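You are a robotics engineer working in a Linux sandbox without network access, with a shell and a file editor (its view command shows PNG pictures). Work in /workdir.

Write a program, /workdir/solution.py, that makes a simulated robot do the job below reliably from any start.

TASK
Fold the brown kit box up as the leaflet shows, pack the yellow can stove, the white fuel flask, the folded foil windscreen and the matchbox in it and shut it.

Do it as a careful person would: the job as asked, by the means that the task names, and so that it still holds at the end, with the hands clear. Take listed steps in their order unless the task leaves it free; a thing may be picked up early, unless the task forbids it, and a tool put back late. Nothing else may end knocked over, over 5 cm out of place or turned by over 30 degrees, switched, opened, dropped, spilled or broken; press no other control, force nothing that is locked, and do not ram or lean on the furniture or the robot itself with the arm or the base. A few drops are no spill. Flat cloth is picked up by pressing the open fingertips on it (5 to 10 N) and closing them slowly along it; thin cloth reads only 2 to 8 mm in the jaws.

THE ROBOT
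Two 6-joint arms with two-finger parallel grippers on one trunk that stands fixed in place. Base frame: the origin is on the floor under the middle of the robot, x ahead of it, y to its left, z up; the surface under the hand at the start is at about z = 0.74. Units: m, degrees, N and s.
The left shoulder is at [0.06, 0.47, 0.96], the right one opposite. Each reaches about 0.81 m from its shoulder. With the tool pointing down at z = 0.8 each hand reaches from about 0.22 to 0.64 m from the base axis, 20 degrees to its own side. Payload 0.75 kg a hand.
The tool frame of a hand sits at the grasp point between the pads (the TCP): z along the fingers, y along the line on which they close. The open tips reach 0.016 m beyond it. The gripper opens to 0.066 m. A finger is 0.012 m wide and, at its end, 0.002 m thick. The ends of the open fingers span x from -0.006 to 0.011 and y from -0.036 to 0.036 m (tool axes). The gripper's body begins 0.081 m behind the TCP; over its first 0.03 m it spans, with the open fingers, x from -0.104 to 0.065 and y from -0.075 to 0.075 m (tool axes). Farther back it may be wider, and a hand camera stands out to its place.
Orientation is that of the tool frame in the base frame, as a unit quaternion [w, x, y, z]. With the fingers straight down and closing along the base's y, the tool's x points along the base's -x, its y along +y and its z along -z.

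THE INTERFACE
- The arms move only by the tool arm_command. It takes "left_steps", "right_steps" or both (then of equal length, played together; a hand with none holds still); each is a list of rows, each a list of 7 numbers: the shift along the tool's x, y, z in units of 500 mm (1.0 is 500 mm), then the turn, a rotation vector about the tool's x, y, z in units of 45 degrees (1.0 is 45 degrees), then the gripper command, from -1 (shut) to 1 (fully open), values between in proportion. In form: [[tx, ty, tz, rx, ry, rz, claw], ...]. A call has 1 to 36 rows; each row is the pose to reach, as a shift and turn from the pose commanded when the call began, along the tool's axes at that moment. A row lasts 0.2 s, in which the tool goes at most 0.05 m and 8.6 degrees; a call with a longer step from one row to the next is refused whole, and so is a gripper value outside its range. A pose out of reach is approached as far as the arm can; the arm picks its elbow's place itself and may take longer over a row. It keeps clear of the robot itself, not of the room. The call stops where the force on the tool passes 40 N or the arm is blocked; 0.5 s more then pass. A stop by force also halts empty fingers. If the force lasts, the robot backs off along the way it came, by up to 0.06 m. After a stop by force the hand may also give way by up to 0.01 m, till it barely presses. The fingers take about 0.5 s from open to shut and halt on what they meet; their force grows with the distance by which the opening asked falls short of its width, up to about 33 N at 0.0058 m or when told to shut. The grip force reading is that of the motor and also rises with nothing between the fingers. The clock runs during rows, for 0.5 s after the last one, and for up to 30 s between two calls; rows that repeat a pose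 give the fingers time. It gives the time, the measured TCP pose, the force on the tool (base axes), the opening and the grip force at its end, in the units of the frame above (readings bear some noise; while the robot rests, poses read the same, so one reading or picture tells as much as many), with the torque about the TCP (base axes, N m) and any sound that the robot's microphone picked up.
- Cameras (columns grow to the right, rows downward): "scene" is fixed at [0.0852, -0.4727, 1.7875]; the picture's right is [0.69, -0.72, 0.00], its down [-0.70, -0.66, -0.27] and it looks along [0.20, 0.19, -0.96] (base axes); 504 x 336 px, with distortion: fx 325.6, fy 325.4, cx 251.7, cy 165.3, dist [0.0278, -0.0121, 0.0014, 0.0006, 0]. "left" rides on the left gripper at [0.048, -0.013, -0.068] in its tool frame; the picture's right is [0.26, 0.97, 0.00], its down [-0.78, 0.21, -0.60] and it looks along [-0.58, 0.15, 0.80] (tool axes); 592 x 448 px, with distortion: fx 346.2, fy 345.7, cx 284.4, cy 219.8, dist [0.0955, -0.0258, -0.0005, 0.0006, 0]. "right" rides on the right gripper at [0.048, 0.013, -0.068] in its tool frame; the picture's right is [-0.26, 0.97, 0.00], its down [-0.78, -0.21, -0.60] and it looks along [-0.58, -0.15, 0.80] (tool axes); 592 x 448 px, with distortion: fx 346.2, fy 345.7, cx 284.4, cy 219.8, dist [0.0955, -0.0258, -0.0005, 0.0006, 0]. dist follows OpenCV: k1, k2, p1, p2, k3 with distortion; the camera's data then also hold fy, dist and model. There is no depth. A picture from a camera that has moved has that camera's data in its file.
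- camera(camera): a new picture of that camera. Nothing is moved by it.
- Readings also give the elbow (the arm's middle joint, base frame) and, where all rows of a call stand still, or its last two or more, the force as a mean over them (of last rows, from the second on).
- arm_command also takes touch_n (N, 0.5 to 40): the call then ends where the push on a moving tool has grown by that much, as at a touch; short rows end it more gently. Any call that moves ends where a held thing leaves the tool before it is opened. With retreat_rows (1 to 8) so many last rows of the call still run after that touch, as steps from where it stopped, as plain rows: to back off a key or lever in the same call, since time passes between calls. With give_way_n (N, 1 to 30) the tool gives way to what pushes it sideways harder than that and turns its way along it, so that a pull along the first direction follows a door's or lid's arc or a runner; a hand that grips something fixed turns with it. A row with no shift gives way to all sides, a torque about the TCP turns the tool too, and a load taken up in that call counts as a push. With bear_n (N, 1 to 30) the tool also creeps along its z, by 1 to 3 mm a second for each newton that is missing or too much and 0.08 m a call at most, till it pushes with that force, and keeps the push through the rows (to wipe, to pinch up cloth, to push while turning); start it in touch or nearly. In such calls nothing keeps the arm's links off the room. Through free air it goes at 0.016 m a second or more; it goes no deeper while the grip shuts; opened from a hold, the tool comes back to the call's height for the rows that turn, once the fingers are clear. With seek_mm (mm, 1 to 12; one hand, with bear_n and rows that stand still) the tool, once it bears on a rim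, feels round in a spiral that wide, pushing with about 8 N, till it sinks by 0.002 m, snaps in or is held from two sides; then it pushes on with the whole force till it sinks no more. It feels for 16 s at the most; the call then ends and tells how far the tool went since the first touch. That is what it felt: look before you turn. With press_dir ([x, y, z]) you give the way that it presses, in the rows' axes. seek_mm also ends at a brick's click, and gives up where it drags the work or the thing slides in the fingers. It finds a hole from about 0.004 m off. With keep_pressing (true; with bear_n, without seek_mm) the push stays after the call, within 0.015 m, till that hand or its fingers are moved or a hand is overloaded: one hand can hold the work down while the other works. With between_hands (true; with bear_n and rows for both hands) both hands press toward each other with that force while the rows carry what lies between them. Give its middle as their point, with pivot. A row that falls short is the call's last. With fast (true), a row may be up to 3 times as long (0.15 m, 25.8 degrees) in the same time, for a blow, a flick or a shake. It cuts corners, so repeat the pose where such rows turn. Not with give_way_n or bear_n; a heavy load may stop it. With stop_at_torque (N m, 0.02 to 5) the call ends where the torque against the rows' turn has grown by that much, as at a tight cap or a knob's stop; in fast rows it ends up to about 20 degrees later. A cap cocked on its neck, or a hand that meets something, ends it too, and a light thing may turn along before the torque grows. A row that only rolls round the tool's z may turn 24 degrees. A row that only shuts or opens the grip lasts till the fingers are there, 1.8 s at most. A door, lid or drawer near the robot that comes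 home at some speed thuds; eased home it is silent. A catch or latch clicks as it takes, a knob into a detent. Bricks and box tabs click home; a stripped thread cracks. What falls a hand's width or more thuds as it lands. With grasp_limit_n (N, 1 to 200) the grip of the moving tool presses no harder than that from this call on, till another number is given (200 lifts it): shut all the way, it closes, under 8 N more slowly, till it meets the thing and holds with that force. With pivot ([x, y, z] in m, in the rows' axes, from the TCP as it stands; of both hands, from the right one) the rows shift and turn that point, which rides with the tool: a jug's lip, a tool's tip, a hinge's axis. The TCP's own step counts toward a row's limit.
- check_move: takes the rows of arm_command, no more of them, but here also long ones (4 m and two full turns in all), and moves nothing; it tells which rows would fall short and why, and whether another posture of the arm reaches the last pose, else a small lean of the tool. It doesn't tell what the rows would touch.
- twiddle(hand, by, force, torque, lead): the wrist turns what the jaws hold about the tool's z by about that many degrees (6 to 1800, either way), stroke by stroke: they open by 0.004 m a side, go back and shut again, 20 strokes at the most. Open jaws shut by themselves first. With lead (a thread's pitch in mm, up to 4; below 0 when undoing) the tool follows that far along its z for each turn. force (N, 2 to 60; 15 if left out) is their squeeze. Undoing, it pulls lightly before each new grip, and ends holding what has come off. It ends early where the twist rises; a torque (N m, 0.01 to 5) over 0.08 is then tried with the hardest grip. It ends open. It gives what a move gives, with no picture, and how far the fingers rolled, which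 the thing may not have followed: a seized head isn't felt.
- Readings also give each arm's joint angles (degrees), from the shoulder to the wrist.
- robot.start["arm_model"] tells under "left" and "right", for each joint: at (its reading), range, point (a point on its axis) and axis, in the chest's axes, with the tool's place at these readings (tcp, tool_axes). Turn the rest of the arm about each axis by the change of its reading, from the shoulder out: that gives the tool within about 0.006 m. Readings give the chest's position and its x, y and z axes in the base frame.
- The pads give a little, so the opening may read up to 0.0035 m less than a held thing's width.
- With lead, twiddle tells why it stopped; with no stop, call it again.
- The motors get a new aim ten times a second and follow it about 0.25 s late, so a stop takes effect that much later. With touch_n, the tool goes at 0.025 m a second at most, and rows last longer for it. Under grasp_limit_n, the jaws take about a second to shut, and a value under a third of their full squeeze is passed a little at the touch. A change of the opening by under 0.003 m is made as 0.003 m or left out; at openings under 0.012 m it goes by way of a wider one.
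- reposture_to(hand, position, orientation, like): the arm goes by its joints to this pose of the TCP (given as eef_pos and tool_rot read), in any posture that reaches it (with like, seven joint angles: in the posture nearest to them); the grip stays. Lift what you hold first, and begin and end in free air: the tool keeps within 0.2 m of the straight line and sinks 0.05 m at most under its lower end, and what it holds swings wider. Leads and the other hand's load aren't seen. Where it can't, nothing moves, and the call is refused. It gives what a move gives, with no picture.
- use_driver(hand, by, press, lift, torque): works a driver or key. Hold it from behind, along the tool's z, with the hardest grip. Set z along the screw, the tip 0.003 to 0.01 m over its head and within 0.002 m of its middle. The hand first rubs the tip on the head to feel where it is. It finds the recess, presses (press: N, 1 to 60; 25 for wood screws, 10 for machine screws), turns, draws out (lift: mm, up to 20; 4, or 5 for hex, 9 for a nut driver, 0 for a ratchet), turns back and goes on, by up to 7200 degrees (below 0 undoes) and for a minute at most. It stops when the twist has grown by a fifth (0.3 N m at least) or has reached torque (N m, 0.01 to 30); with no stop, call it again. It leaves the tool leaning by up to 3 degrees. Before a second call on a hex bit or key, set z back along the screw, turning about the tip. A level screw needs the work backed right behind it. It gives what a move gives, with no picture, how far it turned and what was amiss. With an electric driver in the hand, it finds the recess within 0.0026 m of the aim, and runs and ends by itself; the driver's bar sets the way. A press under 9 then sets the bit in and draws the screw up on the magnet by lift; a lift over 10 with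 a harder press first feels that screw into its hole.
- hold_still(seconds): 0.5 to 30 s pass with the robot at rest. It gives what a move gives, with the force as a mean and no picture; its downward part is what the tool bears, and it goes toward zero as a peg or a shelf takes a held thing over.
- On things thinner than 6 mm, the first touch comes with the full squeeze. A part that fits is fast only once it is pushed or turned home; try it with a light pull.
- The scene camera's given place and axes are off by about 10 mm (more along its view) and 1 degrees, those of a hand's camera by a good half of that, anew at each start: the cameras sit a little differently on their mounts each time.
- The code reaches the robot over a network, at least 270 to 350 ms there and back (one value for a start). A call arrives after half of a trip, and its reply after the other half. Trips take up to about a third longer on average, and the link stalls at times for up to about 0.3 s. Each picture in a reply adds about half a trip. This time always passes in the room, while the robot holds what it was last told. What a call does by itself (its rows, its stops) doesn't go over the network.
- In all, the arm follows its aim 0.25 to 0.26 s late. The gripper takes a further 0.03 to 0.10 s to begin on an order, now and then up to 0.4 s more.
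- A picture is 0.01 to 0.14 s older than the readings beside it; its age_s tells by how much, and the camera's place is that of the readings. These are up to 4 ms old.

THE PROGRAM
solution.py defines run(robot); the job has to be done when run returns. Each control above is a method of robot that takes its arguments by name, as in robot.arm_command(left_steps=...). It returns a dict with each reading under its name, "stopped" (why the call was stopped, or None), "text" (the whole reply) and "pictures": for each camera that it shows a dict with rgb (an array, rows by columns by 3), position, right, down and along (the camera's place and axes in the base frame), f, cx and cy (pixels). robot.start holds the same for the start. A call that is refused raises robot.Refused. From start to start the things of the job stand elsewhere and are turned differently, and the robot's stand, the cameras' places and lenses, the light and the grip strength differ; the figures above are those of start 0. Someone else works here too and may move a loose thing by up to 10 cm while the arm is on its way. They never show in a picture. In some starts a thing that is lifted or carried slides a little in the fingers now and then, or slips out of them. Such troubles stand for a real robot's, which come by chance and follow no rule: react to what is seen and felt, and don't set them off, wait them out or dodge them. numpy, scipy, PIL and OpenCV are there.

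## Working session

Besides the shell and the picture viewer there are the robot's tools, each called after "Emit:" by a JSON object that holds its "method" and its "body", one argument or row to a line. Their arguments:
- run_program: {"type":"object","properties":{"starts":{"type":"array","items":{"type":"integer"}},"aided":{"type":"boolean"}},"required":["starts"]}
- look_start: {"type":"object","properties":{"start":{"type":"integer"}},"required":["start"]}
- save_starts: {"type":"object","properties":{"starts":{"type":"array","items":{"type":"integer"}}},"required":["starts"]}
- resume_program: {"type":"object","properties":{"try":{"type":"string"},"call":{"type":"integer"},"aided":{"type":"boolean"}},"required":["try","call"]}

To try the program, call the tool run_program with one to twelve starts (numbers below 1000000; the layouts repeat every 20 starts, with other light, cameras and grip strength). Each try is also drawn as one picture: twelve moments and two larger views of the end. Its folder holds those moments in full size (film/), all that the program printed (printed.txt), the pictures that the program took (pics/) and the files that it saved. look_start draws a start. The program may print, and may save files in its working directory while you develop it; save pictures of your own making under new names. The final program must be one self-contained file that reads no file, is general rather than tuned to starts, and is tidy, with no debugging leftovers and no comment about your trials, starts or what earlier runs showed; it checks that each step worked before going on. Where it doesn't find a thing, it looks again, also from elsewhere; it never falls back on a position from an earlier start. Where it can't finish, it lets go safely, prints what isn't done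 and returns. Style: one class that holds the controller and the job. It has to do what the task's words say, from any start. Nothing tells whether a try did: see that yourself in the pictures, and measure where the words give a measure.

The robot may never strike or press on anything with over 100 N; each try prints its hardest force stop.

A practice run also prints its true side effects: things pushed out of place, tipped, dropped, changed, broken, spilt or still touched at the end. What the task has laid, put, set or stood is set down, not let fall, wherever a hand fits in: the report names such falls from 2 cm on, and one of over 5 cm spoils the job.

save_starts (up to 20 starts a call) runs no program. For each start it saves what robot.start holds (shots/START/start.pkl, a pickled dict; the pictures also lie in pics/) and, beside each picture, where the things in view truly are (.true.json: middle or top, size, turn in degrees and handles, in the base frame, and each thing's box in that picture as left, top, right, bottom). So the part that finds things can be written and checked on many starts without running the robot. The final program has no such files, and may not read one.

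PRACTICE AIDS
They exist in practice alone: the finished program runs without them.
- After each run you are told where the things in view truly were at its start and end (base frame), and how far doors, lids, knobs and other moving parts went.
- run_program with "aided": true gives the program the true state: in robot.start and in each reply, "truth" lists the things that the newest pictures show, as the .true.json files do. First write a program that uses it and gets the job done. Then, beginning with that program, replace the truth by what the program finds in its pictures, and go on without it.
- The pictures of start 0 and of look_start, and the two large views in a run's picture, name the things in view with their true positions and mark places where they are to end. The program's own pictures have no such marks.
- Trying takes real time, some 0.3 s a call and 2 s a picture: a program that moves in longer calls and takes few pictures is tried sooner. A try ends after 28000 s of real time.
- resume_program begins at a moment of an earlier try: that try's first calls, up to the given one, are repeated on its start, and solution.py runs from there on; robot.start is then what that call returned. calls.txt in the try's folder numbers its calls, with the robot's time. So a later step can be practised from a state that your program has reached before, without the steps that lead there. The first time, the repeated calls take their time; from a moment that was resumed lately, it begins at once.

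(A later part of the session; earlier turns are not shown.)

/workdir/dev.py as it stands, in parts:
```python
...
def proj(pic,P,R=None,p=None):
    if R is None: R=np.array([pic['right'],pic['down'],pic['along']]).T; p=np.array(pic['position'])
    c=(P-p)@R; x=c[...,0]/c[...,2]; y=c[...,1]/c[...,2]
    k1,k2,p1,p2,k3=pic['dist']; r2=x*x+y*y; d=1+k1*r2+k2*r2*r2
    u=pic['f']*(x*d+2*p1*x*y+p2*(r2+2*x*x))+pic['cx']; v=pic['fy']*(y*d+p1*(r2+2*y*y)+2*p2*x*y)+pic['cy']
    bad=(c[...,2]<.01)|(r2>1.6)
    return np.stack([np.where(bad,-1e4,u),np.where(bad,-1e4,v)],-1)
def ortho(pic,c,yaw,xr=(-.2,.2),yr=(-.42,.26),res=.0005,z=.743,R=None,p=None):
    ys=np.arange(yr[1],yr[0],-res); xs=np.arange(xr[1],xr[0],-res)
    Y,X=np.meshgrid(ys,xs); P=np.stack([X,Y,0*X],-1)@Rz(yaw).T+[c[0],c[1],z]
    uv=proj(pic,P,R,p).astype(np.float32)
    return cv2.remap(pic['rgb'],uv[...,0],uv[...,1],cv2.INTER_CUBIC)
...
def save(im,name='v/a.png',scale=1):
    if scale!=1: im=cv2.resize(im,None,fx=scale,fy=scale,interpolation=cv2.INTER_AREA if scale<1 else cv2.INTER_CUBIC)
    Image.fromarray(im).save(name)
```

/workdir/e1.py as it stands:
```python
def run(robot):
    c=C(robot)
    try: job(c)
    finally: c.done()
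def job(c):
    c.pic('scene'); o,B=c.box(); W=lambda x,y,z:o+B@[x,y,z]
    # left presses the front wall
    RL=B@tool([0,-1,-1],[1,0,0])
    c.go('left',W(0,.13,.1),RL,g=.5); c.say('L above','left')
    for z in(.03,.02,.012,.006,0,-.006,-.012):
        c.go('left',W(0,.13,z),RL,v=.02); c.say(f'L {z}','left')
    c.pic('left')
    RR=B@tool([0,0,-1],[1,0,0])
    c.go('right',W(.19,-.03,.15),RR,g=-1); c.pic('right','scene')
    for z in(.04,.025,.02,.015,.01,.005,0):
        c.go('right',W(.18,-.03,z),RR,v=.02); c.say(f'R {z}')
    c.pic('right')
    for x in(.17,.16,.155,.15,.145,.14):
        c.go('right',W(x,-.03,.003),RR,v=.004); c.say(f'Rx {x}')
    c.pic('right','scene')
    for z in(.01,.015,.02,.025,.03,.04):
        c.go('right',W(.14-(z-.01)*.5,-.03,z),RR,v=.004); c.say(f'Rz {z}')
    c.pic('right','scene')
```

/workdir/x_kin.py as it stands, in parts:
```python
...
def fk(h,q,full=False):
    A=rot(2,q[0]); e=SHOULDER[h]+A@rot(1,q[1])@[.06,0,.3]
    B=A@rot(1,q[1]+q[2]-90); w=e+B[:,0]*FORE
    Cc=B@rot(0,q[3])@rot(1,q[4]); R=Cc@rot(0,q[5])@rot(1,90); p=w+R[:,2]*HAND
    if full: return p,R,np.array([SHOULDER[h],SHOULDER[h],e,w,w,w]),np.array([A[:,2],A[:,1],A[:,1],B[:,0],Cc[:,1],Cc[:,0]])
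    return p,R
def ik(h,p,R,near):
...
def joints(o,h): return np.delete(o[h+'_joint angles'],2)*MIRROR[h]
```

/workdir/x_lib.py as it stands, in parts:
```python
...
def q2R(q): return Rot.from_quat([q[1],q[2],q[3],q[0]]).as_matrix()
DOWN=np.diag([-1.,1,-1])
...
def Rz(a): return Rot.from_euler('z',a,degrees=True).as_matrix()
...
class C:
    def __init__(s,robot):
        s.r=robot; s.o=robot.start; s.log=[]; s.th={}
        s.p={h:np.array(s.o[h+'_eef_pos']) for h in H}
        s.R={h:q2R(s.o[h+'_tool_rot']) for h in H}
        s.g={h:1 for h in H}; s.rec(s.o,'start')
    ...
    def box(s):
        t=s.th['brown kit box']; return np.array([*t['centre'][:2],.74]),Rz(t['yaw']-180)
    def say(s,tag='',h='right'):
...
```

```bash
cd /workdir
cat > t_track.py <<'E'
import numpy as np, cv2
from scipy.spatial.transform import Rotation as Rot
from scipy.ndimage import gaussian_filter1d
from dev import proj,Rz
Z=.7415
def mir(P): return [(-x,y) for x,y in P][::-1]
arc=[(.092+.042*np.sin(a),-.1525-.045*(1-np.cos(a))) for a in np.radians([0,20,40,60,80])]
half=[(0,.2085),(.04,.2085),(.075,.2085),(.092,.206),(.092,.1495),(.0965,.1495),None,(.0995,.1515),(.136,.1515),(.148,.132),(.148,.0935),(.1495,.0935),(.1495,-.0935),(.148,-.0935),(.148,-.132),(.136,-.1515),(.0995,-.1515),None,*arc,(.134,-.2),(.134,-.315),(.092,-.33),None,(.088,-.332),(.08,-.378),(0,-.378)]
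E=[]
for a,b in zip(half,half[1:]):
    if a and b: E+=[(a,b,'o'),((-b[0],b[1]),(-a[0],a[1]),'o')]
for s in(1,-1):
    E+=[((s*.0965,-.093),(s*.0965,.093),'c'),((s*.1,.0935),(s*.148,.0935),'c'),((s*.1,-.0935),(s*.148,-.0935),'c'),((s*.092,-.155),(s*.092,-.33),'c')]
for y,w in((.0965,.035),(-.0965,.093),(-.1495,.09),(-.332,.088)): E.append(((-w,y),(w,y),'c'))
def samples(step=.004):
    P=[];T=[];K=[];I=[]
    for i,(a,b,k) in enumerate(E):
        a,b=np.array(a),np.array(b); L=np.linalg.norm(b-a); n=int(L/step+.3)
        for j in range(n): P.append([*(a+(b-a)*(j+.5)/n),0]); T.append([*(b-a)/L,0]); K.append(k); I.append(i)
    return np.array(P),np.array(T),np.array(K),np.array(I)
def campose(pic): return np.array([pic['right'],pic['down'],pic['along']]).T,np.array(pic['position'])
def orth(R): u,s,v=np.linalg.svd(R); return u@v
def track(pic,c,yaw,rng,sig=(.008,.008,.006,.035,.035,.035),passes=((60,2.5),(14,1.2),(6,1))):
    R,p=campose(pic); R=orth(R); P,T,K,I=samples(); B=Rz(yaw); P=P@B.T+[c[0],c[1],Z]; T=T@B.T
    rgb=pic['rgb'].astype(np.float32); lum=np.log(rgb@np.float32([.2,.5,.3])+8)
    bl=cv2.GaussianBlur(rgb,(0,0),1.5); ok=((bl[...,0]-bl[...,2])>.25*bl[...,0])&(bl[...,0]>bl[...,1])&(bl[...,0]>70)
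    ok=cv2.erode(ok.astype(np.uint8),np.ones((7,7),np.uint8),borderValue=0).astype(np.float32)
    piv=p+R@[0,0,.09]; sig=np.array(sig)
    def cam(x): D=Rot.from_rotvec(x[3:]).as_matrix(); return D@R,piv+D@(p-piv)+x[:3]
    x=np.zeros(6)
    for W,sm in passes:
        uv=proj(pic,P,*cam(x)); t=proj(pic,P+T*1e-3,*cam(x))-uv; sc=np.linalg.norm(t,axis=1); 
        v=(uv[:,0]>-W/2)&(uv[:,0]<lum.shape[1]+W/2)&(uv[:,1]>-W/2)&(uv[:,1]<lum.shape[0]+W/2)&(sc>0)&(sc<20)
        uv,t,k=uv[v],t[v]/sc[v,None],K[v]; n=np.c_[t[:,1],-t[:,0]]
        J=np.stack([((proj(pic,P[v],*cam(x+np.eye(6)[j]*1e-5))-uv)*n).sum(1)/1e-5 for j in range(6)],1)
        d=np.arange(-W-8,W+9); g=(uv[:,None,None]+d[None,:,None,None]*n[:,None,None]+np.arange(-4,5)[None,None,:,None]*t[:,None,None]).astype(np.float32).reshape(len(uv),-1,2)
        pr=cv2.remap(lum,g[...,0],g[...,1],cv2.INTER_LINEAR).reshape(len(uv),len(d),-1).mean(2)
        m=cv2.remap(ok,g[...,0],g[...,1],cv2.INTER_NEAREST).reshape(len(uv),len(d),-1).min(2)
        st=gaussian_filter1d(pr,1.3,axis=1,order=1)-gaussian_filter1d(pr,5,axis=1,order=1); va=gaussian_filter1d(pr,2.5,axis=1,order=2)
        m2=cv2.erode(m,np.ones((1,9),np.uint8))
        S=np.where((k=='o')[:,None],np.tanh(st/.015),np.tanh(va/.003)*.7).clip(0)**2*m2; S=np.where(m2>0,S,S[m2>0].mean()*2)
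        def score(X,S):
            dd=((X-x)@J.T+W+8).clip(0,len(d)-1.001); i=dd.astype(int); f=dd-i; r=np.arange(len(S))
            return (S[r,i]*(1-f)+S[r,i+1]*f).sum(1)*.5-.5*((X/sig)**2).sum(1)
        Hs=np.diag(sig**-2.); X=x[None]
        for s in np.geomspace(W/2.5,.5,10):
            Ss=gaussian_filter1d(S,max(s/3,.3),axis=1); Lc=np.linalg.cholesky(np.linalg.inv(Hs+J.T@J/len(J)*6/s**2))
            X=np.vstack([X,X[rng.integers(len(X),size=1500)]+rng.normal(size=(1500,6))@Lc.T]); sc=score(X,Ss); X=X[np.argsort(-sc)[:30 if s>3 else 8]]
        best=sc.max(); x0=x; x=X[0]
    dd=(x-x0)@J.T; idx=np.round(dd+W+8).astype(int).clip(0,len(d)-1); hit=S[np.arange(len(S)),idx]; seen=m2[np.arange(len(S)),idx]>0
    return x,cam(x),best,(hit[seen]>.3).mean(),seen.sum(),np.sqrt(np.diag(np.linalg.inv(Hs+J[seen].T@J[seen]/10)))
E
python3 - <<'E'
from t_track import *; from dev import *
import time
np.set_printoptions(linewidth=200,suppress=True,precision=1)
L=pickle.load(open('runs/003_start17/log.pkl','rb')); rng=np.random.default_rng(0)
acc=0;cnt=0
for o in L[6:16]:
    pic=o['pictures']['right']; t=time.time(); x,(R,p),b,f,n,sd=track(pic,[.409,-.329],1.2,rng)
    print(x[:3]*1e3,np.degrees(x[3:]),round(b),round(f,2),n,sd[:3]*1e3,np.degrees(sd[3:]),round(time.time()-t,2))
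    im=ortho(pic,[.409,-.329],1.2,xr=(-.17,.17),yr=(-.4,.23),res=.0004,z=Z,R=R,p=p).astype(np.float32)
    ok=cv2.erode((cv2.GaussianBlur(im[...,0],(0,0),2)>75).astype(np.uint8),np.ones((15,15))).astype(np.float32)
    l=np.log(im.mean(2)+5); hp=l-cv2.GaussianBlur(l*ok,(0,0),15)/(cv2.GaussianBlur(ok,(0,0),15)+1e-6)
    w=ok/(p[2]-.74)**2; acc=acc+hp*w; cnt=cnt+w
im=np.repeat(np.clip(128+acc/(cnt+1e-6)*700,0,255).astype(np.uint8)[...,None],3,2).copy()
for a,b,k in E:
    if a[0]>=0 or k=='c': cv2.line(im,*[(int((.23-q[1])/.0004),int((.17-q[0])/.0004)) for q in(a,b)],(255,0,0))
save(im)
E
```

```text
[ 0.6  3.3 -2. ] [-3.6 -1.9  1.2] 80 0.77 274 [1.2 0.9 0.7] [0.2 0.3 0.1] 0.43
[ 0.7  0.1 -0.8] [-3.5 -1.2  1.5] 87 0.61 351 [1.2 0.8 0.4] [0.2 0.3 0.1] 0.32
[10.1 -2.1  1.3] [-3.5  2.7  0.9] 61 0.45 331 [1.5 1.1 0.6] [0.3 0.4 0.1] 0.3
[ 4.4 -1.2  0.8] [-3.3  2.4  1.2] 49 0.52 223 [2.1 2.  0.5] [0.5 0.6 0.2] 0.21
[-1.6 -9.2 -8. ] [-1.3  0.4  2.2] 19 0.4 94 [0.7 1.8 1.5] [1.4 0.6 0.3] 0.1
[0.4 1.3 7.5] [-1.8  0.8  1.3] 20 0.44 104 [1.5 1.4 1.5] [0.9 0.9 0.4] 0.1
[-1.5 -4.1 -0.6] [ 0.4 -1.6  2.4] 18 0.18 169 [0.9 1.  0.8] [0.8 0.6 0.1] 0.12
[ 0.6 -2.   0.5] [-0.9  0.5  1.4] 14 0.18 109 [1.5 1.4 0.9] [1.  0.9 0.2] 0.12
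[ 2.7 -4.8 -8.1] [-0.1  0.4  1.3] 14 0.3 90 [1.2 1.5 1.4] [1.  1.2 0.3] 0.09
[ 0.2 -2.  -0.5] [-1.3 -0.6  1.7] 21 0.57 56 [1.7 1.7 1. ] [1.2 1.2 0.4] 0.09
```

View /workdir/v/a.png

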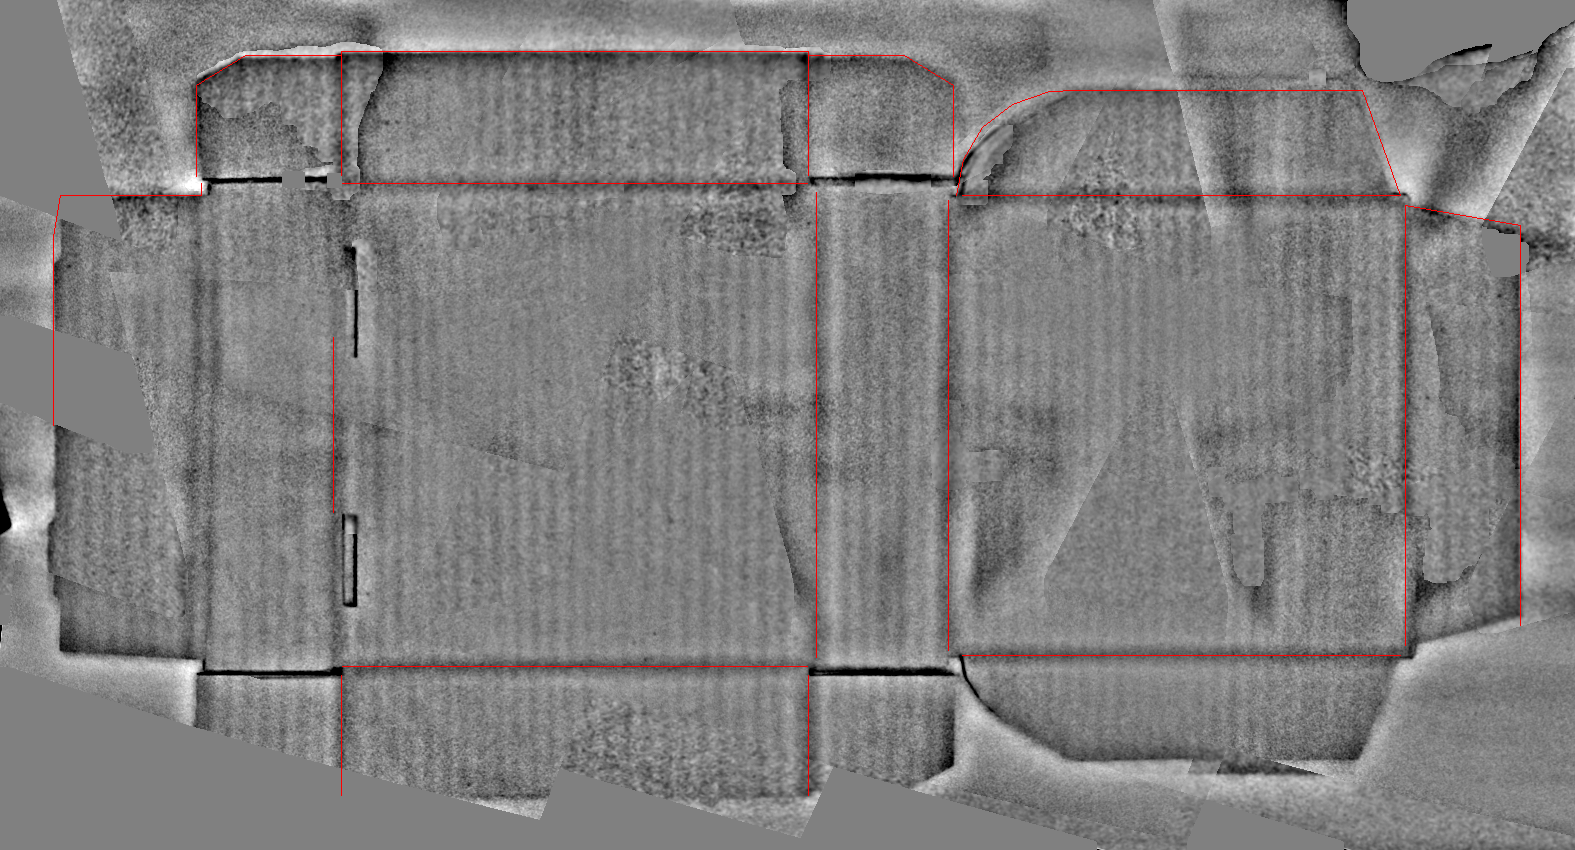

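```bash
cd /workdir; python3 - <<'E'
s=open('t_track.py').read()
s=s.replace("half=[(0,.2085),(.04,.2085),(.075,.2085),(.092,.206),(.092,.1495),(.0965,.1495),","half=[(0,.207),(.037,.207),None,(.04,.2095),(.068,.2095),None,(.071,.207),(.090,.207),(.0925,.156),None,")
s=s.replace("def samples","""for s in(1,-1): E+=[((s*.099,.096),(s*.099,.148),'s'),((s*.099,-.096),(s*.099,-.148),'s')][:0]
def samples""")
open('t_track.py','w').write(s)
E
cat > t2.py <<'E'
from t_track import *; from dev import *
exec(open('x_lib.py').read()); exec(open('x_kin.py').read())
np.set_printoptions(linewidth=200,suppress=True,precision=1)
rng=np.random.default_rng(0); acc=0;cnt=0; out={}
for run in ['005_start6','005_start17','005_start12']:
  L=pickle.load(open(f'runs/{run}/log.pkl','rb')); th={t['name']:t for o in L for t in o['truth']}
  c=th['brown kit box']['centre']; a=th['brown kit box front wall']['axis']; yaw=th['brown kit box']['yaw']-180; out[run]=[]
  for o in L:
    if o['tag']!='pic': last=o; continue
    h=list(o['pictures'])[0]
    if h=='scene' or last[h+'_width']<.06: continue
    pic=o['pictures'][h]
    try: x,(R,p),b,f,n,sd=track(pic,c,yaw,rng)
    except Exception as e: continue
    if f<.5 or n<150: continue
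    Rt=q2R(last[h+'_tool_rot']); pt=np.array(last[h+'_eef_pos']); R0,p0=campose(pic); D=R@orth(R0).T
    out[run].append((h,joints(last,h),pt,Rt,R0,p0,R,p,sd))
    if run=='005_start6': print(h[0],joints(last,h),'tcp err',(p+D@(pt-p0)-pt)*1e3,'rot',np.degrees(x[3:]),'in tool',Rt.T@np.degrees(x[3:]),round(f,2),n)
    im=ortho(pic,c,yaw,xr=(-.17,.17),yr=(-.4,.23),res=.0004,z=Z,R=R,p=p).astype(np.float32)
    ok=cv2.erode((cv2.GaussianBlur(im[...,0],(0,0),2)>100).astype(np.uint8),np.ones((15,15))).astype(np.float32)
    l=np.log(im.mean(2)+5); hp=l-cv2.GaussianBlur(l*ok,(0,0),15)/(cv2.GaussianBlur(ok,(0,0),15)+1e-6)
    w=ok/(p[2]-.74)**2*(h=='right'); acc=acc+hp*w; cnt=cnt+w
pickle.dump(out,open('v/cal.pkl','wb')); print({k:len(v) for k,v in out.items()})
m=(acc+acc[::-1])/(cnt+cnt[::-1]+1e-6)
im=np.repeat(np.clip(128+m*700,0,255).astype(np.uint8)[...,None],3,2).copy()
for a,b,k in E:
    if a[0]>=0: cv2.line(im,*[(int((.23-q[1])/.0004),int((.17-q[0])/.0004)) for q in(a,b)],(255,0,0))
save(im)
E
python3 t2.py
```

```text
r [ 46.5  13.4 107.7  -4.9  88.   -6.6] tcp err [ -6.8  -6.6 -11.1] rot [ 0.5  0.1 -0.4] in tool [-0.5 -0.3  0.2] 0.51 242
r [ -4.8 -12.6 137.4   4.   63.4 -58.9] tcp err [-0.8  6.7 -6.8] rot [ 0.8  0.3 -1. ] in tool [-0.7 -0.6  0.9] 0.57 389
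r [ -7.2 -11.4 135.8   5.   65.  -60.4] tcp err [ 0.3  6.6 -6.5] rot [ 0.9  0.4 -0.9] in tool [-0.9 -0.6  0.8] 0.59 380
r [52.1 18.3 97.   6.8 79.8 -4.1] tcp err [ 0.8 -5.6 -6.5] rot [0.4 1.7 0.1] in tool [-1.6  0.7 -0.5] 0.56 153
r [ 55.7   7.8 109.3 -13.3  82.1   6.9] tcp err [ 6.4 -9.5 -3.7] rot [ 0.2  3.5 -0.3] in tool [-2.7  1.9 -1.1] 0.65 280
r [ 39.1   6.5 116.   21.5  61.6  79.8] tcp err [-4.3 -1.9 -1.5] rot [1.1 2.2 0.2] in tool [1.1 2.2 0. ] 0.75 240
r [ -5.   10.  125.7  57.   63.5  48.4] tcp err [-5.9  3.9 -2.3] rot [ 2.3 -1.6 -0.4] in tool [-1.5  2.3 -0.9] 0.5 281
r [  3.   -9.1 134.3  -1.3  67.8 -44.6] tcp err [ 0.7  2.2 -7.6] rot [ 1.2  1.4 -0.8] in tool [-2.  -0.1  0.5] 0.59 368
r [ 47.7   4.9 116.5  17.1  56.2  13.2] tcp err [-0.4  2.2 -7.6] rot [-0.8  1.1 -1.1] in tool [0.2 1.  1.4] 0.59 164
r [ 53.5   5.  107.1  -1.8  73.9  10.7] tcp err [-1.4 -4.3 -9.2] rot [-0.5  0.9 -0.2] in tool [-0.2  1.   0.2] 0.58 245
r [ 24.5 -20.8 131.3  12.1  64.5 -70. ] tcp err [-0.3  2.6 -6.2] rot [ 1.4  0.9 -0. ] in tool [-0.9 -1.4  0.2] 0.62 261
r [ 20.9 -20.2 132.6  14.6  62.3 -74.9] tcp err [ 0.8  3.8 -7.5] rot [1.6 0.8 0. ] in tool [-0.8 -1.6  0.2] 0.69 284
r [ 39.3  -7.3 125.   -4.5  71.2  48.6] tcp err [-0.1 -8.9 -4.3] rot [0.6 3.2 0.2] in tool [-0.2  3.1 -0.7] 0.55 314
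r [ 46.7   1.8 119.3  10.2  56.5  46.2] tcp err [-3.6 -6.4 -9.6] rot [0.3 0.9 0.2] in tool [-0.2  1.  -0.1] 0.59 208
r [ 47.6   2.  119.2  10.2  53.2  49.2] tcp err [-3.  -6.2 -9.1] rot [-0.1  1.   0.2] in tool [ 0.2  1.  -0. ] 0.51 178
r [ 44.8  15.3 101.7  -0.4  73.6 -17.4] tcp err [-0.6 -5.  -7.1] rot [ 0.4  1.2 -0.1] in tool [-1.2  0.2 -0.1] 0.53 205
r [-27.9   8.8 130.3  47.3  80.   35.6] tcp err [ 3.8  5.8 -1.7] rot [ 2.  -0.6  0.3] in tool [-0.1  2.  -0.7] 0.68 320
r [-27.9   8.8 129.4  46.1  82.5  39.1] tcp err [ 2.5  5.8 -1.6] rot [ 2.  -0.9  0.4] in tool [-0.1  2.  -1. ] 0.61 356
l [-50.1   8.4 105.5 -15.7  45.   36.6] tcp err [-1.7  6.8  4.5] rot [-0.8 -0.1  0.4] in tool [-0.1 -0.8 -0.4] 0.78 554
l [-48.1   8.  105.7 -20.2  45.8  40.1] tcp err [0.1 6.9 3.1] rot [-0.9  0.   0.4] in tool [ 0.1 -0.9 -0.4] 0.77 565
l [-51.   26.9  75.   -0.1  82.1  -0.6] tcp err [-7.5 -6.1  3.1] rot [-0.1 -1.1  0.4] in tool [-0.7 -0.8 -0.4] 0.84 180
l [-54.8  22.9  81.  -11.5  58.7  33. ] tcp err [-0.5  4.6  2.1] rot [-1.  -0.2 -0.1] in tool [-0.  -1.   0.1] 0.84 581
l [-56.   22.9  81.1 -10.5  58.7  33. ] tcp err [-1.5  3.8  1.9] rot [-1.  -0.1  0. ] in tool [-0.1 -1.  -0. ] 0.83 609
l [-58.   45.7  37.6   1.7 102.1  18.9] tcp err [-1.8 -2.7 -0.5] rot [-1.  -0.1 -0.5] in tool [ 0.  -1.   0.5] 0.84 544
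l [-51.1  26.7  76.3 -15.6  62.3  47. ] tcp err [-0.1  2.5  0.6] rot [-1.1 -0.3  0.2] in tool [-0.4 -1.1 -0. ] 0.83 649
l [-51.1  25.9  80.2 -19.1  57.8  50.9] tcp err [-0.2  1.8  1.7] rot [-0.9 -0.5  0.3] in tool [-0.6 -0.9 -0.1] 0.84 646
l [-55.3  61.3  15.5   4.  109.   34. ] tcp err [ 1.8 -3.6  1. ] rot [-0.8  0.1 -1. ] in tool [ 0.  -0.8  1. ] 0.8 407
l [-51.3  24.1  78.5   0.8  80.3  27.7] tcp err [ 1.  -2.8  0.5] rot [-1.   0.1 -0.3] in tool [ 0.3 -1.   0.3] 0.86 509
l [-54.4  20.1  91.3  -5.9  58.   26.1] tcp err [-0.5 -0.5 -0.4] rot [-1.1 -0.2  0. ] in tool [ 0.  -1.1 -0. ] 0.82 597
l [-54.9  18.9  92.4  -5.5  55.6  26.1] tcp err [-3.5  5.2  4.9] rot [-0.8 -0.1  0.2] in tool [-0.  -0.8 -0.2] 0.81 587
{'005_start6': 30, '005_start17': 27, '005_start12': 27}
```

View /workdir/v/a.png

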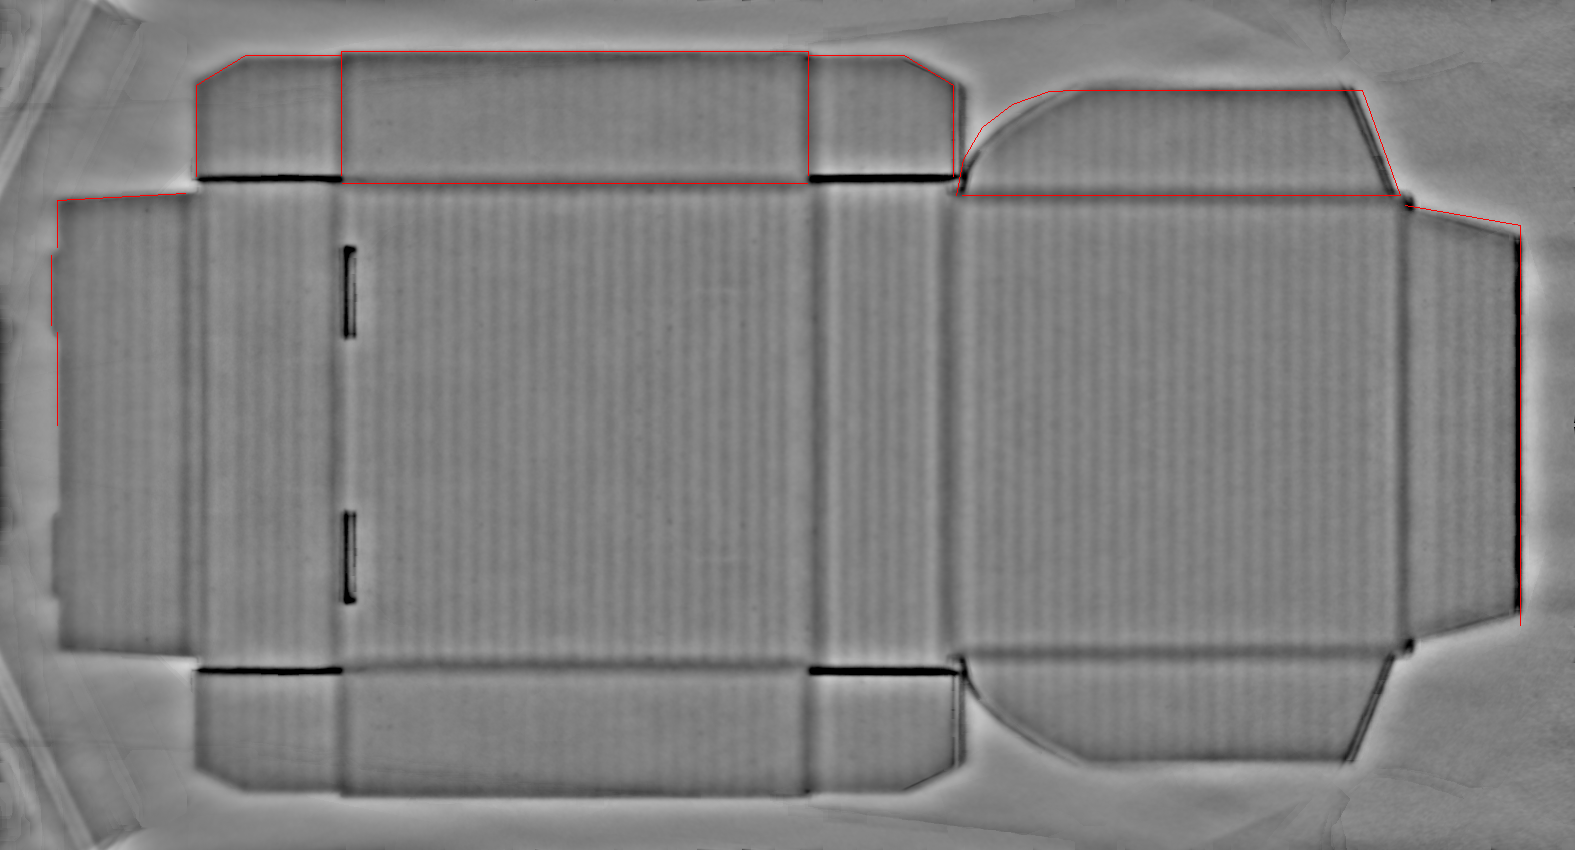

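```bash
cd /workdir; python3 - <<'E'
s=open('t_track.py').read()
i=s.index('arc=[');j=s.index('E=[]')
s=s[:i]+'''arc=[(.093,-.155),(.106,-.1615),(.118,-.173),(.128,-.188),(.1345,-.204)]
half=[(0,.206),(.036,.206),None,(.039,.2088),(.067,.2088),None,(.071,.206),(.0895,.206),(.0925,.156),None,(.1,.1512),(.136,.1512),(.147,.131),(.147,.0935),None,(.149,.0935),(.149,-.0935),None,(.147,-.0935),(.147,-.131),(.136,-.1512),(.1,-.1512),None,*arc,(.1345,-.3095),(.092,-.327),None,(.086,-.333),(.0755,-.3775),(0,-.3775)]
'''+s[j:]
s=s.replace("Z=.7415","Z=.743")
s=s.replace("(s*.099,.096),(s*.099,.148),'s'),((s*.099,-.096),(s*.099,-.148),'s')][:0]","(s*.0985,.096),(s*.0985,.148),'c'),((s*.0985,-.096),(s*.0985,-.148),'c'),((s*.036,.09),(s*.071,.09),'c')]")
open('t_track.py','w').write(s)
s=open('t2.py').read().replace("if run=='005_start6': print","if 0: print"); open('t2.py','w').write(s)
E
python3 t2.py; cat > t3.py <<'E'
from t_track import *; from dev import *
exec(open('x_lib.py').read()); exec(open('x_kin.py').read())
from scipy.optimize import least_squares
np.set_printoptions(linewidth=200,suppress=True,precision=2)
out=pickle.load(open('v/cal.pkl','rb'))
def grav(h,q):
    p,R,P,A=fk(h,q,True)
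    pts=[(P[1]+P[2])/2,(P[2]+P[3])/2,P[3]+R[:,2]*.09]; m=[.8,.9,.9]
    return np.array([sum(A[j]@np.cross(pts[k]-P[j],[0,0,-9.8*m[k]]) for k in range(3) if k>=[0,0,1,2,2,2][j]) for j in range(6)])
for run,D in out.items():
  for h in H:
    d=[e for e in D if e[0]==h]
    if len(d)<5: continue
    for mode in (0,1,2):
      def res(x):
        r=[]
        for _,q,pt,Rt,R0,p0,R,p,sd in d:
            g=grav(h,q); q=ik(h,pt,Rt,q)
            p1,R1=fk(h,q+x[:6]*(mode>0)+(x[12:18]*g+x[18:24]*np.tanh(g/.05))*(mode>1))
            pc=p1+R1@(Rt.T@(p0-pt)+x[6:9]*1e-3); Rc=R1@Rot.from_rotvec(x[9:12],degrees=True).as_matrix()@Rt.T@orth(R0)
            k=np.array([0,0,.2])
            r+=[*((pc+Rc@k-p-R@k)*1e3),*(Rot.from_matrix(Rc@R.T).as_rotvec(degrees=True)*2)]
        return np.r_[r,x[:6]/2,x[6:9]/4,x[9:12]/.5,x[12:18]/1,x[18:]/1]
      r=least_squares(res,np.zeros(24),loss='soft_l1'); f=r.fun[:-24].reshape(-1,6)
      print(run,h,len(d),mode,'med',np.median(np.abs(f),0)*[1,1,1,.5,.5,.5],*(['dq',r.x[:6],'mount',r.x[6:12]] if mode else []),*(['\n      flex',r.x[12:18],'back',r.x[18:]] if mode>1 else []))
E
python3 t3.py
```

```text
{'005_start6': 31, '005_start17': 31, '005_start12': 30}
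005_start6 left 12 0 med [0.7  1.98 0.89 0.07 0.16 0.14]
005_start6 left 12 1 med [0.67 0.93 0.85 0.13 0.32 0.06] dq [ 0.07  0.25  0.12 -0.29 -1.56  0.28] mount [ 2.33 -5.14 -3.76 -0.07 -0.    0.05]
005_start6 left 12 2 med [0.64 0.77 0.75 0.09 0.32 0.06] dq [ 0.2  -0.06  0.16 -0.57 -1.37  0.44] mount [ 2.76 -5.45 -1.71 -0.25  0.11  0.06] 
      flex [ 0.    0.03 -0.07  0.12  0.72  0.  ] back [ 0.   -0.02  0.04  0.01  0.11  0.  ]
005_start6 right 19 0 med [1.68 3.99 1.3  0.72 0.44 0.29]
005_start6 right 19 1 med [0.83 0.68 0.87 0.21 0.22 0.13] dq [-0.93 -0.26 -0.09  1.64  1.38 -1.55] mount [-1.18 -4.13  9.64  0.42 -0.18 -0.04]
005_start6 right 19 2 med [0.69 0.4  0.87 0.25 0.23 0.21] dq [-0.94 -0.1   0.14  1.62  1.45 -1.58] mount [-1.14 -4.11  9.47  0.46 -0.18 -0.04] 
      flex [-0.   -0.02 -0.08 -0.45  0.15 -0.  ] back [ 0.   -0.02  0.03  0.01  0.13  0.  ]
005_start17 left 11 0 med [1.03 0.95 0.49 0.12 0.56 0.22]
005_start17 left 11 1 med [0.85 0.71 0.74 0.06 0.2  0.12] dq [-0.28  1.23 -1.24  1.26  1.06  0.57] mount [-1.55  1.24 -1.14  0.07 -0.05  0.02]
005_start17 left 11 2 med [0.94 0.57 0.73 0.15 0.2  0.1 ] dq [-0.39  2.03 -0.    1.26  1.33  0.46] mount [ 0.78  1.53 -0.97 -0.03 -0.13 -0.  ] 
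      flex [ 0.   -0.09 -0.52 -0.31 -0.06 -0.  ] back [-0.    0.38 -0.   -0.04  0.31  0.  ]
005_start17 right 20 0 med [6.12 3.03 3.08 2.32 2.37 0.5 ]
005_start17 right 20 1 med [1.02 0.91 0.75 0.26 0.32 0.18] dq [ 1.66  0.04 -0.31 -3.89  0.5   1.74] mount [-0.81  5.44  1.5  -0.   -0.28  0.03]
005_start17 right 20 2 med [0.77 0.94 0.7  0.22 0.38 0.12] dq [ 1.65 -0.17 -1.5  -3.78  0.37  1.71] mount [-0.74  5.27  1.67  0.05 -0.24  0.03] 
      flex [ 0.    0.03  0.47  0.23 -0.48 -0.  ] back [-0.   -0.04 -0.31  0.08 -0.01  0.  ]
005_start12 left 12 0 med [1.74 1.96 1.51 0.3  0.42 0.29]
005_start12 left 12 1 med [0.75 0.9  1.74 0.23 0.12 0.06] dq [-0.73  0.72 -0.21  1.32 -1.22 -1.5 ] mount [ 2.07  5.59 -1.67  0.22 -0.24 -0.12]
005_start12 left 12 2 med [0.5  1.09 1.68 0.24 0.19 0.07] dq [-0.77 -0.2  -0.16  1.29 -1.09 -1.53] mount [ 3.16  4.88 -4.41  0.08 -0.32 -0.13] 
      flex [-0.    0.16 -0.08 -0.82  0.11  0.  ] back [ 0.   -0.05 -0.04 -0.09  0.18  0.  ]
005_start12 right 18 0 med [1.3  0.73 1.87 1.03 0.55 0.22]
005_start12 right 18 1 med [0.74 0.7  1.45 0.45 0.4  0.17] dq [-0.63 -0.25 -0.04  1.13  0.16 -1.5 ] mount [-1.6   1.13 -8.72  0.04 -0.   -0.1 ]
005_start12 right 18 2 med [0.77 0.37 1.3  0.4  0.5  0.18] dq [-0.53  0.41 -1.78  1.07 -0.14 -1.4 ] mount [-1.45  0.89 -9.71 -0.01  0.04 -0.09] 
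      flex [-0.   -0.09  0.62 -1.35  0.04  0.  ] back [ 0.    0.1  -0.35  0.26 -0.23  0.  ]
```

```bash
cd /workdir
python3 - <<'E'
exec(open('x_lib.py').read()); exec(open('x_kin.py').read())
np.set_printoptions(linewidth=200,suppress=True,precision=2)
L=pickle.load(open(f'runs/004_start6/log.pkl','rb'))
for h in H:
    p0,R0,_=L[0]['cmd'][h]; T=DOWN@R0.T; prev=None
    for o in L:
        if o['tag']!='move' : continue
        if prev is not None and np.abs(o['cmd'][h][0]-prev).max()<1e-6: continue
        prev=o['cmd'][h][0]
        q=joints(o,h); qc=ik(h,p0+np.array([2.6,0,8.5] if h=='right' else [1.6,0,5])*1e-3+T@(o['cmd'][h][0]-p0),T@o['cmd'][h][1],q)
        p,_,P,A=fk(h,q,True); F=np.array(o[h+'_contact_force']); M=np.array(o[h+'_wrist_torque'])
        tau=np.array([A[j]@(np.cross(p-P[j],F)+M) for j in range(6)])
        print(h[0],'err',q-qc,'tau',tau,'F',F,'M',M)
E
```

```text
l err [-0.44  0.05  0.99  2.45  0.05 -2.16] tau [-1.58 -1.6   1.13  0.02  1.01 -0.04] F [-5.9  5.9  4.5] M [ 0.   -0.02  0.08]
l err [-0.46 -0.    0.99  1.9  -0.08 -1.71] tau [-0.13 -2.03  0.92  0.04  0.52 -0.07] F [-3.5  7.1  6.2] M [-0.04  0.1   0.  ]
l err [-0.47  0.05  0.85  1.74 -0.22 -1.72] tau [-0.86 -3.18  0.67  0.05  0.75 -0.05] F [-5.3  7.6  8.9] M [0.09 0.   0.08]
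l err [-0.47 -0.52  0.49  1.35  0.03 -1.76] tau [-0.49 -5.89 -1.06 -0.25  1.09 -0.17] F [-4.3  7.2 13.4] M [0.07 0.22 0.03]
l err [-0.37 -0.81  0.17  1.13  0.1  -1.93] tau [-0.55 -5.57 -1.81 -0.41  1.06 -0.23] F [-3.   3.9 11.5] M [0.   0.24 0.09]
l err [-0.38 -1.2  -0.13  1.13  0.25 -2.12] tau [-0.61 -8.32 -3.48 -0.64  1.49 -0.28] F [-2.9  3.4 16. ] M [-0.01  0.29  0.1 ]
l err [-0.38 -1.71 -0.3   0.75  0.39 -2.04] tau [-0.23 -9.53 -4.29 -0.79  1.6  -0.33] F [-2.2  3.3 17.8] M [-0.04  0.32  0.13]
l err [-0.38 -2.02 -0.65  0.7   0.51 -2.27] tau [ -0.35 -11.37  -4.9   -0.85   2.02  -0.35] F [-2.9  4.7 21.5] M [0.01 0.42 0.05]
r err [ 0.29  0.71  0.6   0.   -0.11 -0.11] tau [ 0.01 -0.31 -1.07 -0.05 -0.62 -0.01] F [2.3 3.  1.5] M [-0.13  0.04  0.01]
r err [ 0.34  0.25  1.26  0.04 -0.03 -0.8 ] tau [ 0.2   1.53  3.99 -0.05  2.78 -0.11] F [-11.6  -7.1  -1. ] M [-0.07  0.03  0.11]
r err [-0.16  0.31  0.21  0.09  0.07 -0.72] tau [ 0.18 -2.05 -1.64 -0.08 -0.44 -0.12] F [2.  1.4 3.2] M [-0.08  0.01  0.12]
r err [-0.17  0.41  0.2   0.08  0.08 -0.72] tau [-0.1  -1.8  -1.04 -0.23 -0.04 -0.15] F [0.9 0.  3.4] M [-0.14  0.05  0.15]
r err [-0.08  0.36  0.2   0.07  0.03 -0.72] tau [-0.34 -1.61 -0.85 -0.28  0.   -0.15] F [ 0.8 -0.6  3.1] M [-0.09  0.04  0.15]
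r err [-0.09  0.4   0.22  0.17 -0.03 -0.72] tau [-0.51 -1.58 -1.4  -0.31 -0.43 -0.1 ] F [2.8 0.4 2.2] M [-0.12  0.03  0.1 ]
r err [-0.09  0.23  0.26  0.17 -0.1  -0.71] tau [ 0.25 -2.02 -1.45 -0.07 -0.3  -0.1 ] F [1.5 1.3 3.3] M [-0.13  0.04  0.1 ]
r err [-0.1  -0.24  0.41  0.16  0.32 -0.71] tau [-0.8  -4.27 -1.57 -0.22  0.5   0.  ] F [-0.6 -2.2  9.2] M [-0.08  0.18  0.  ]
r err [-0.1  -0.73  0.48  0.16  0.74 -0.71] tau [-0.67 -6.28 -0.45 -0.23  2.23 -0.06] F [-7.3 -6.3 16.5] M [-0.17  0.33  0.06]
r err [-0.6   0.08 -0.58  0.06 -0.6  -0.8 ] tau [-0.74 -6.58 -7.05 -0.26 -2.89 -0.09] F [13.2  6.5  7. ] M [-0.04  0.08  0.09]
r err [-0.92  0.06 -0.75  0.06 -0.91 -0.81] tau [-1.21 -6.59 -7.88 -0.41 -3.46 -0.08] F [15.9  7.2  6. ] M [-0.03  0.04  0.08]
r err [-1.09  0.17 -0.94  0.06 -0.83 -0.87] tau [-2.05 -5.6  -7.27 -0.65 -3.3  -0.09] F [16.3  5.5  4.4] M [-0.02  0.08  0.09]
r err [-1.26  0.17 -0.99 -0.03 -0.78 -0.84] tau [-1.78 -6.04 -7.38 -0.55 -3.22 -0.09] F [15.5  5.6  5.5] M [0.02 0.07 0.09]
r err [-1.34  0.15 -1.01 -0.03 -0.73 -0.81] tau [-1.84 -5.49 -7.06 -0.56 -3.13 -0.07] F [15.3  5.4  4.6] M [0.   0.08 0.07]
r err [-1.42  0.12 -1.01 -0.03 -0.7  -0.79] tau [-2.   -5.35 -6.9  -0.65 -3.02 -0.08] F [15.1  4.9  4.6] M [-0.04  0.08  0.08]
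r err [-1.12  0.68 -0.48 -0.02 -0.99 -0.79] tau [-1.83 -3.37 -5.52 -0.68 -2.86 -0.11] F [13.3  4.1  0.9] M [ 0.07 -0.17  0.11]
r err [-1.25  1.23 -0.4  -0.12 -0.71 -0.83] tau [-2.24 -1.31 -5.02 -0.72 -3.22 -0.03] F [15.1  4.4 -4.1] M [ 0.13 -0.19  0.03]
r err [-1.39  1.66 -0.3  -0.21 -0.75 -0.78] tau [-1.49 -0.1  -4.35 -0.45 -3.17 -0.  ] F [13.9  5.5 -6.5] M [ 0.16 -0.2   0.  ]
r err [-1.44  1.79 -0.18 -0.21 -0.7  -0.73] tau [-2.24  0.26 -3.73 -0.71 -2.84 -0.  ] F [13.4  3.3 -6.5] M [ 0.15 -0.2   0.  ]
r err [ 0.12  1.92  0.07  0.2  -0.27 -0.77] tau [ 0.34  0.35 -3.21 -0.04 -2.43 -0.13] F [ 9.1  7.  -5.8] M [ 0.03 -0.14  0.13]
r err [-0.17  1.75  0.13  0.21 -0.16 -0.78] tau [-0.23  0.57 -2.97 -0.22 -2.31 -0.13] F [ 9.5  5.8 -5.8] M [ 0.02 -0.09  0.13]
```

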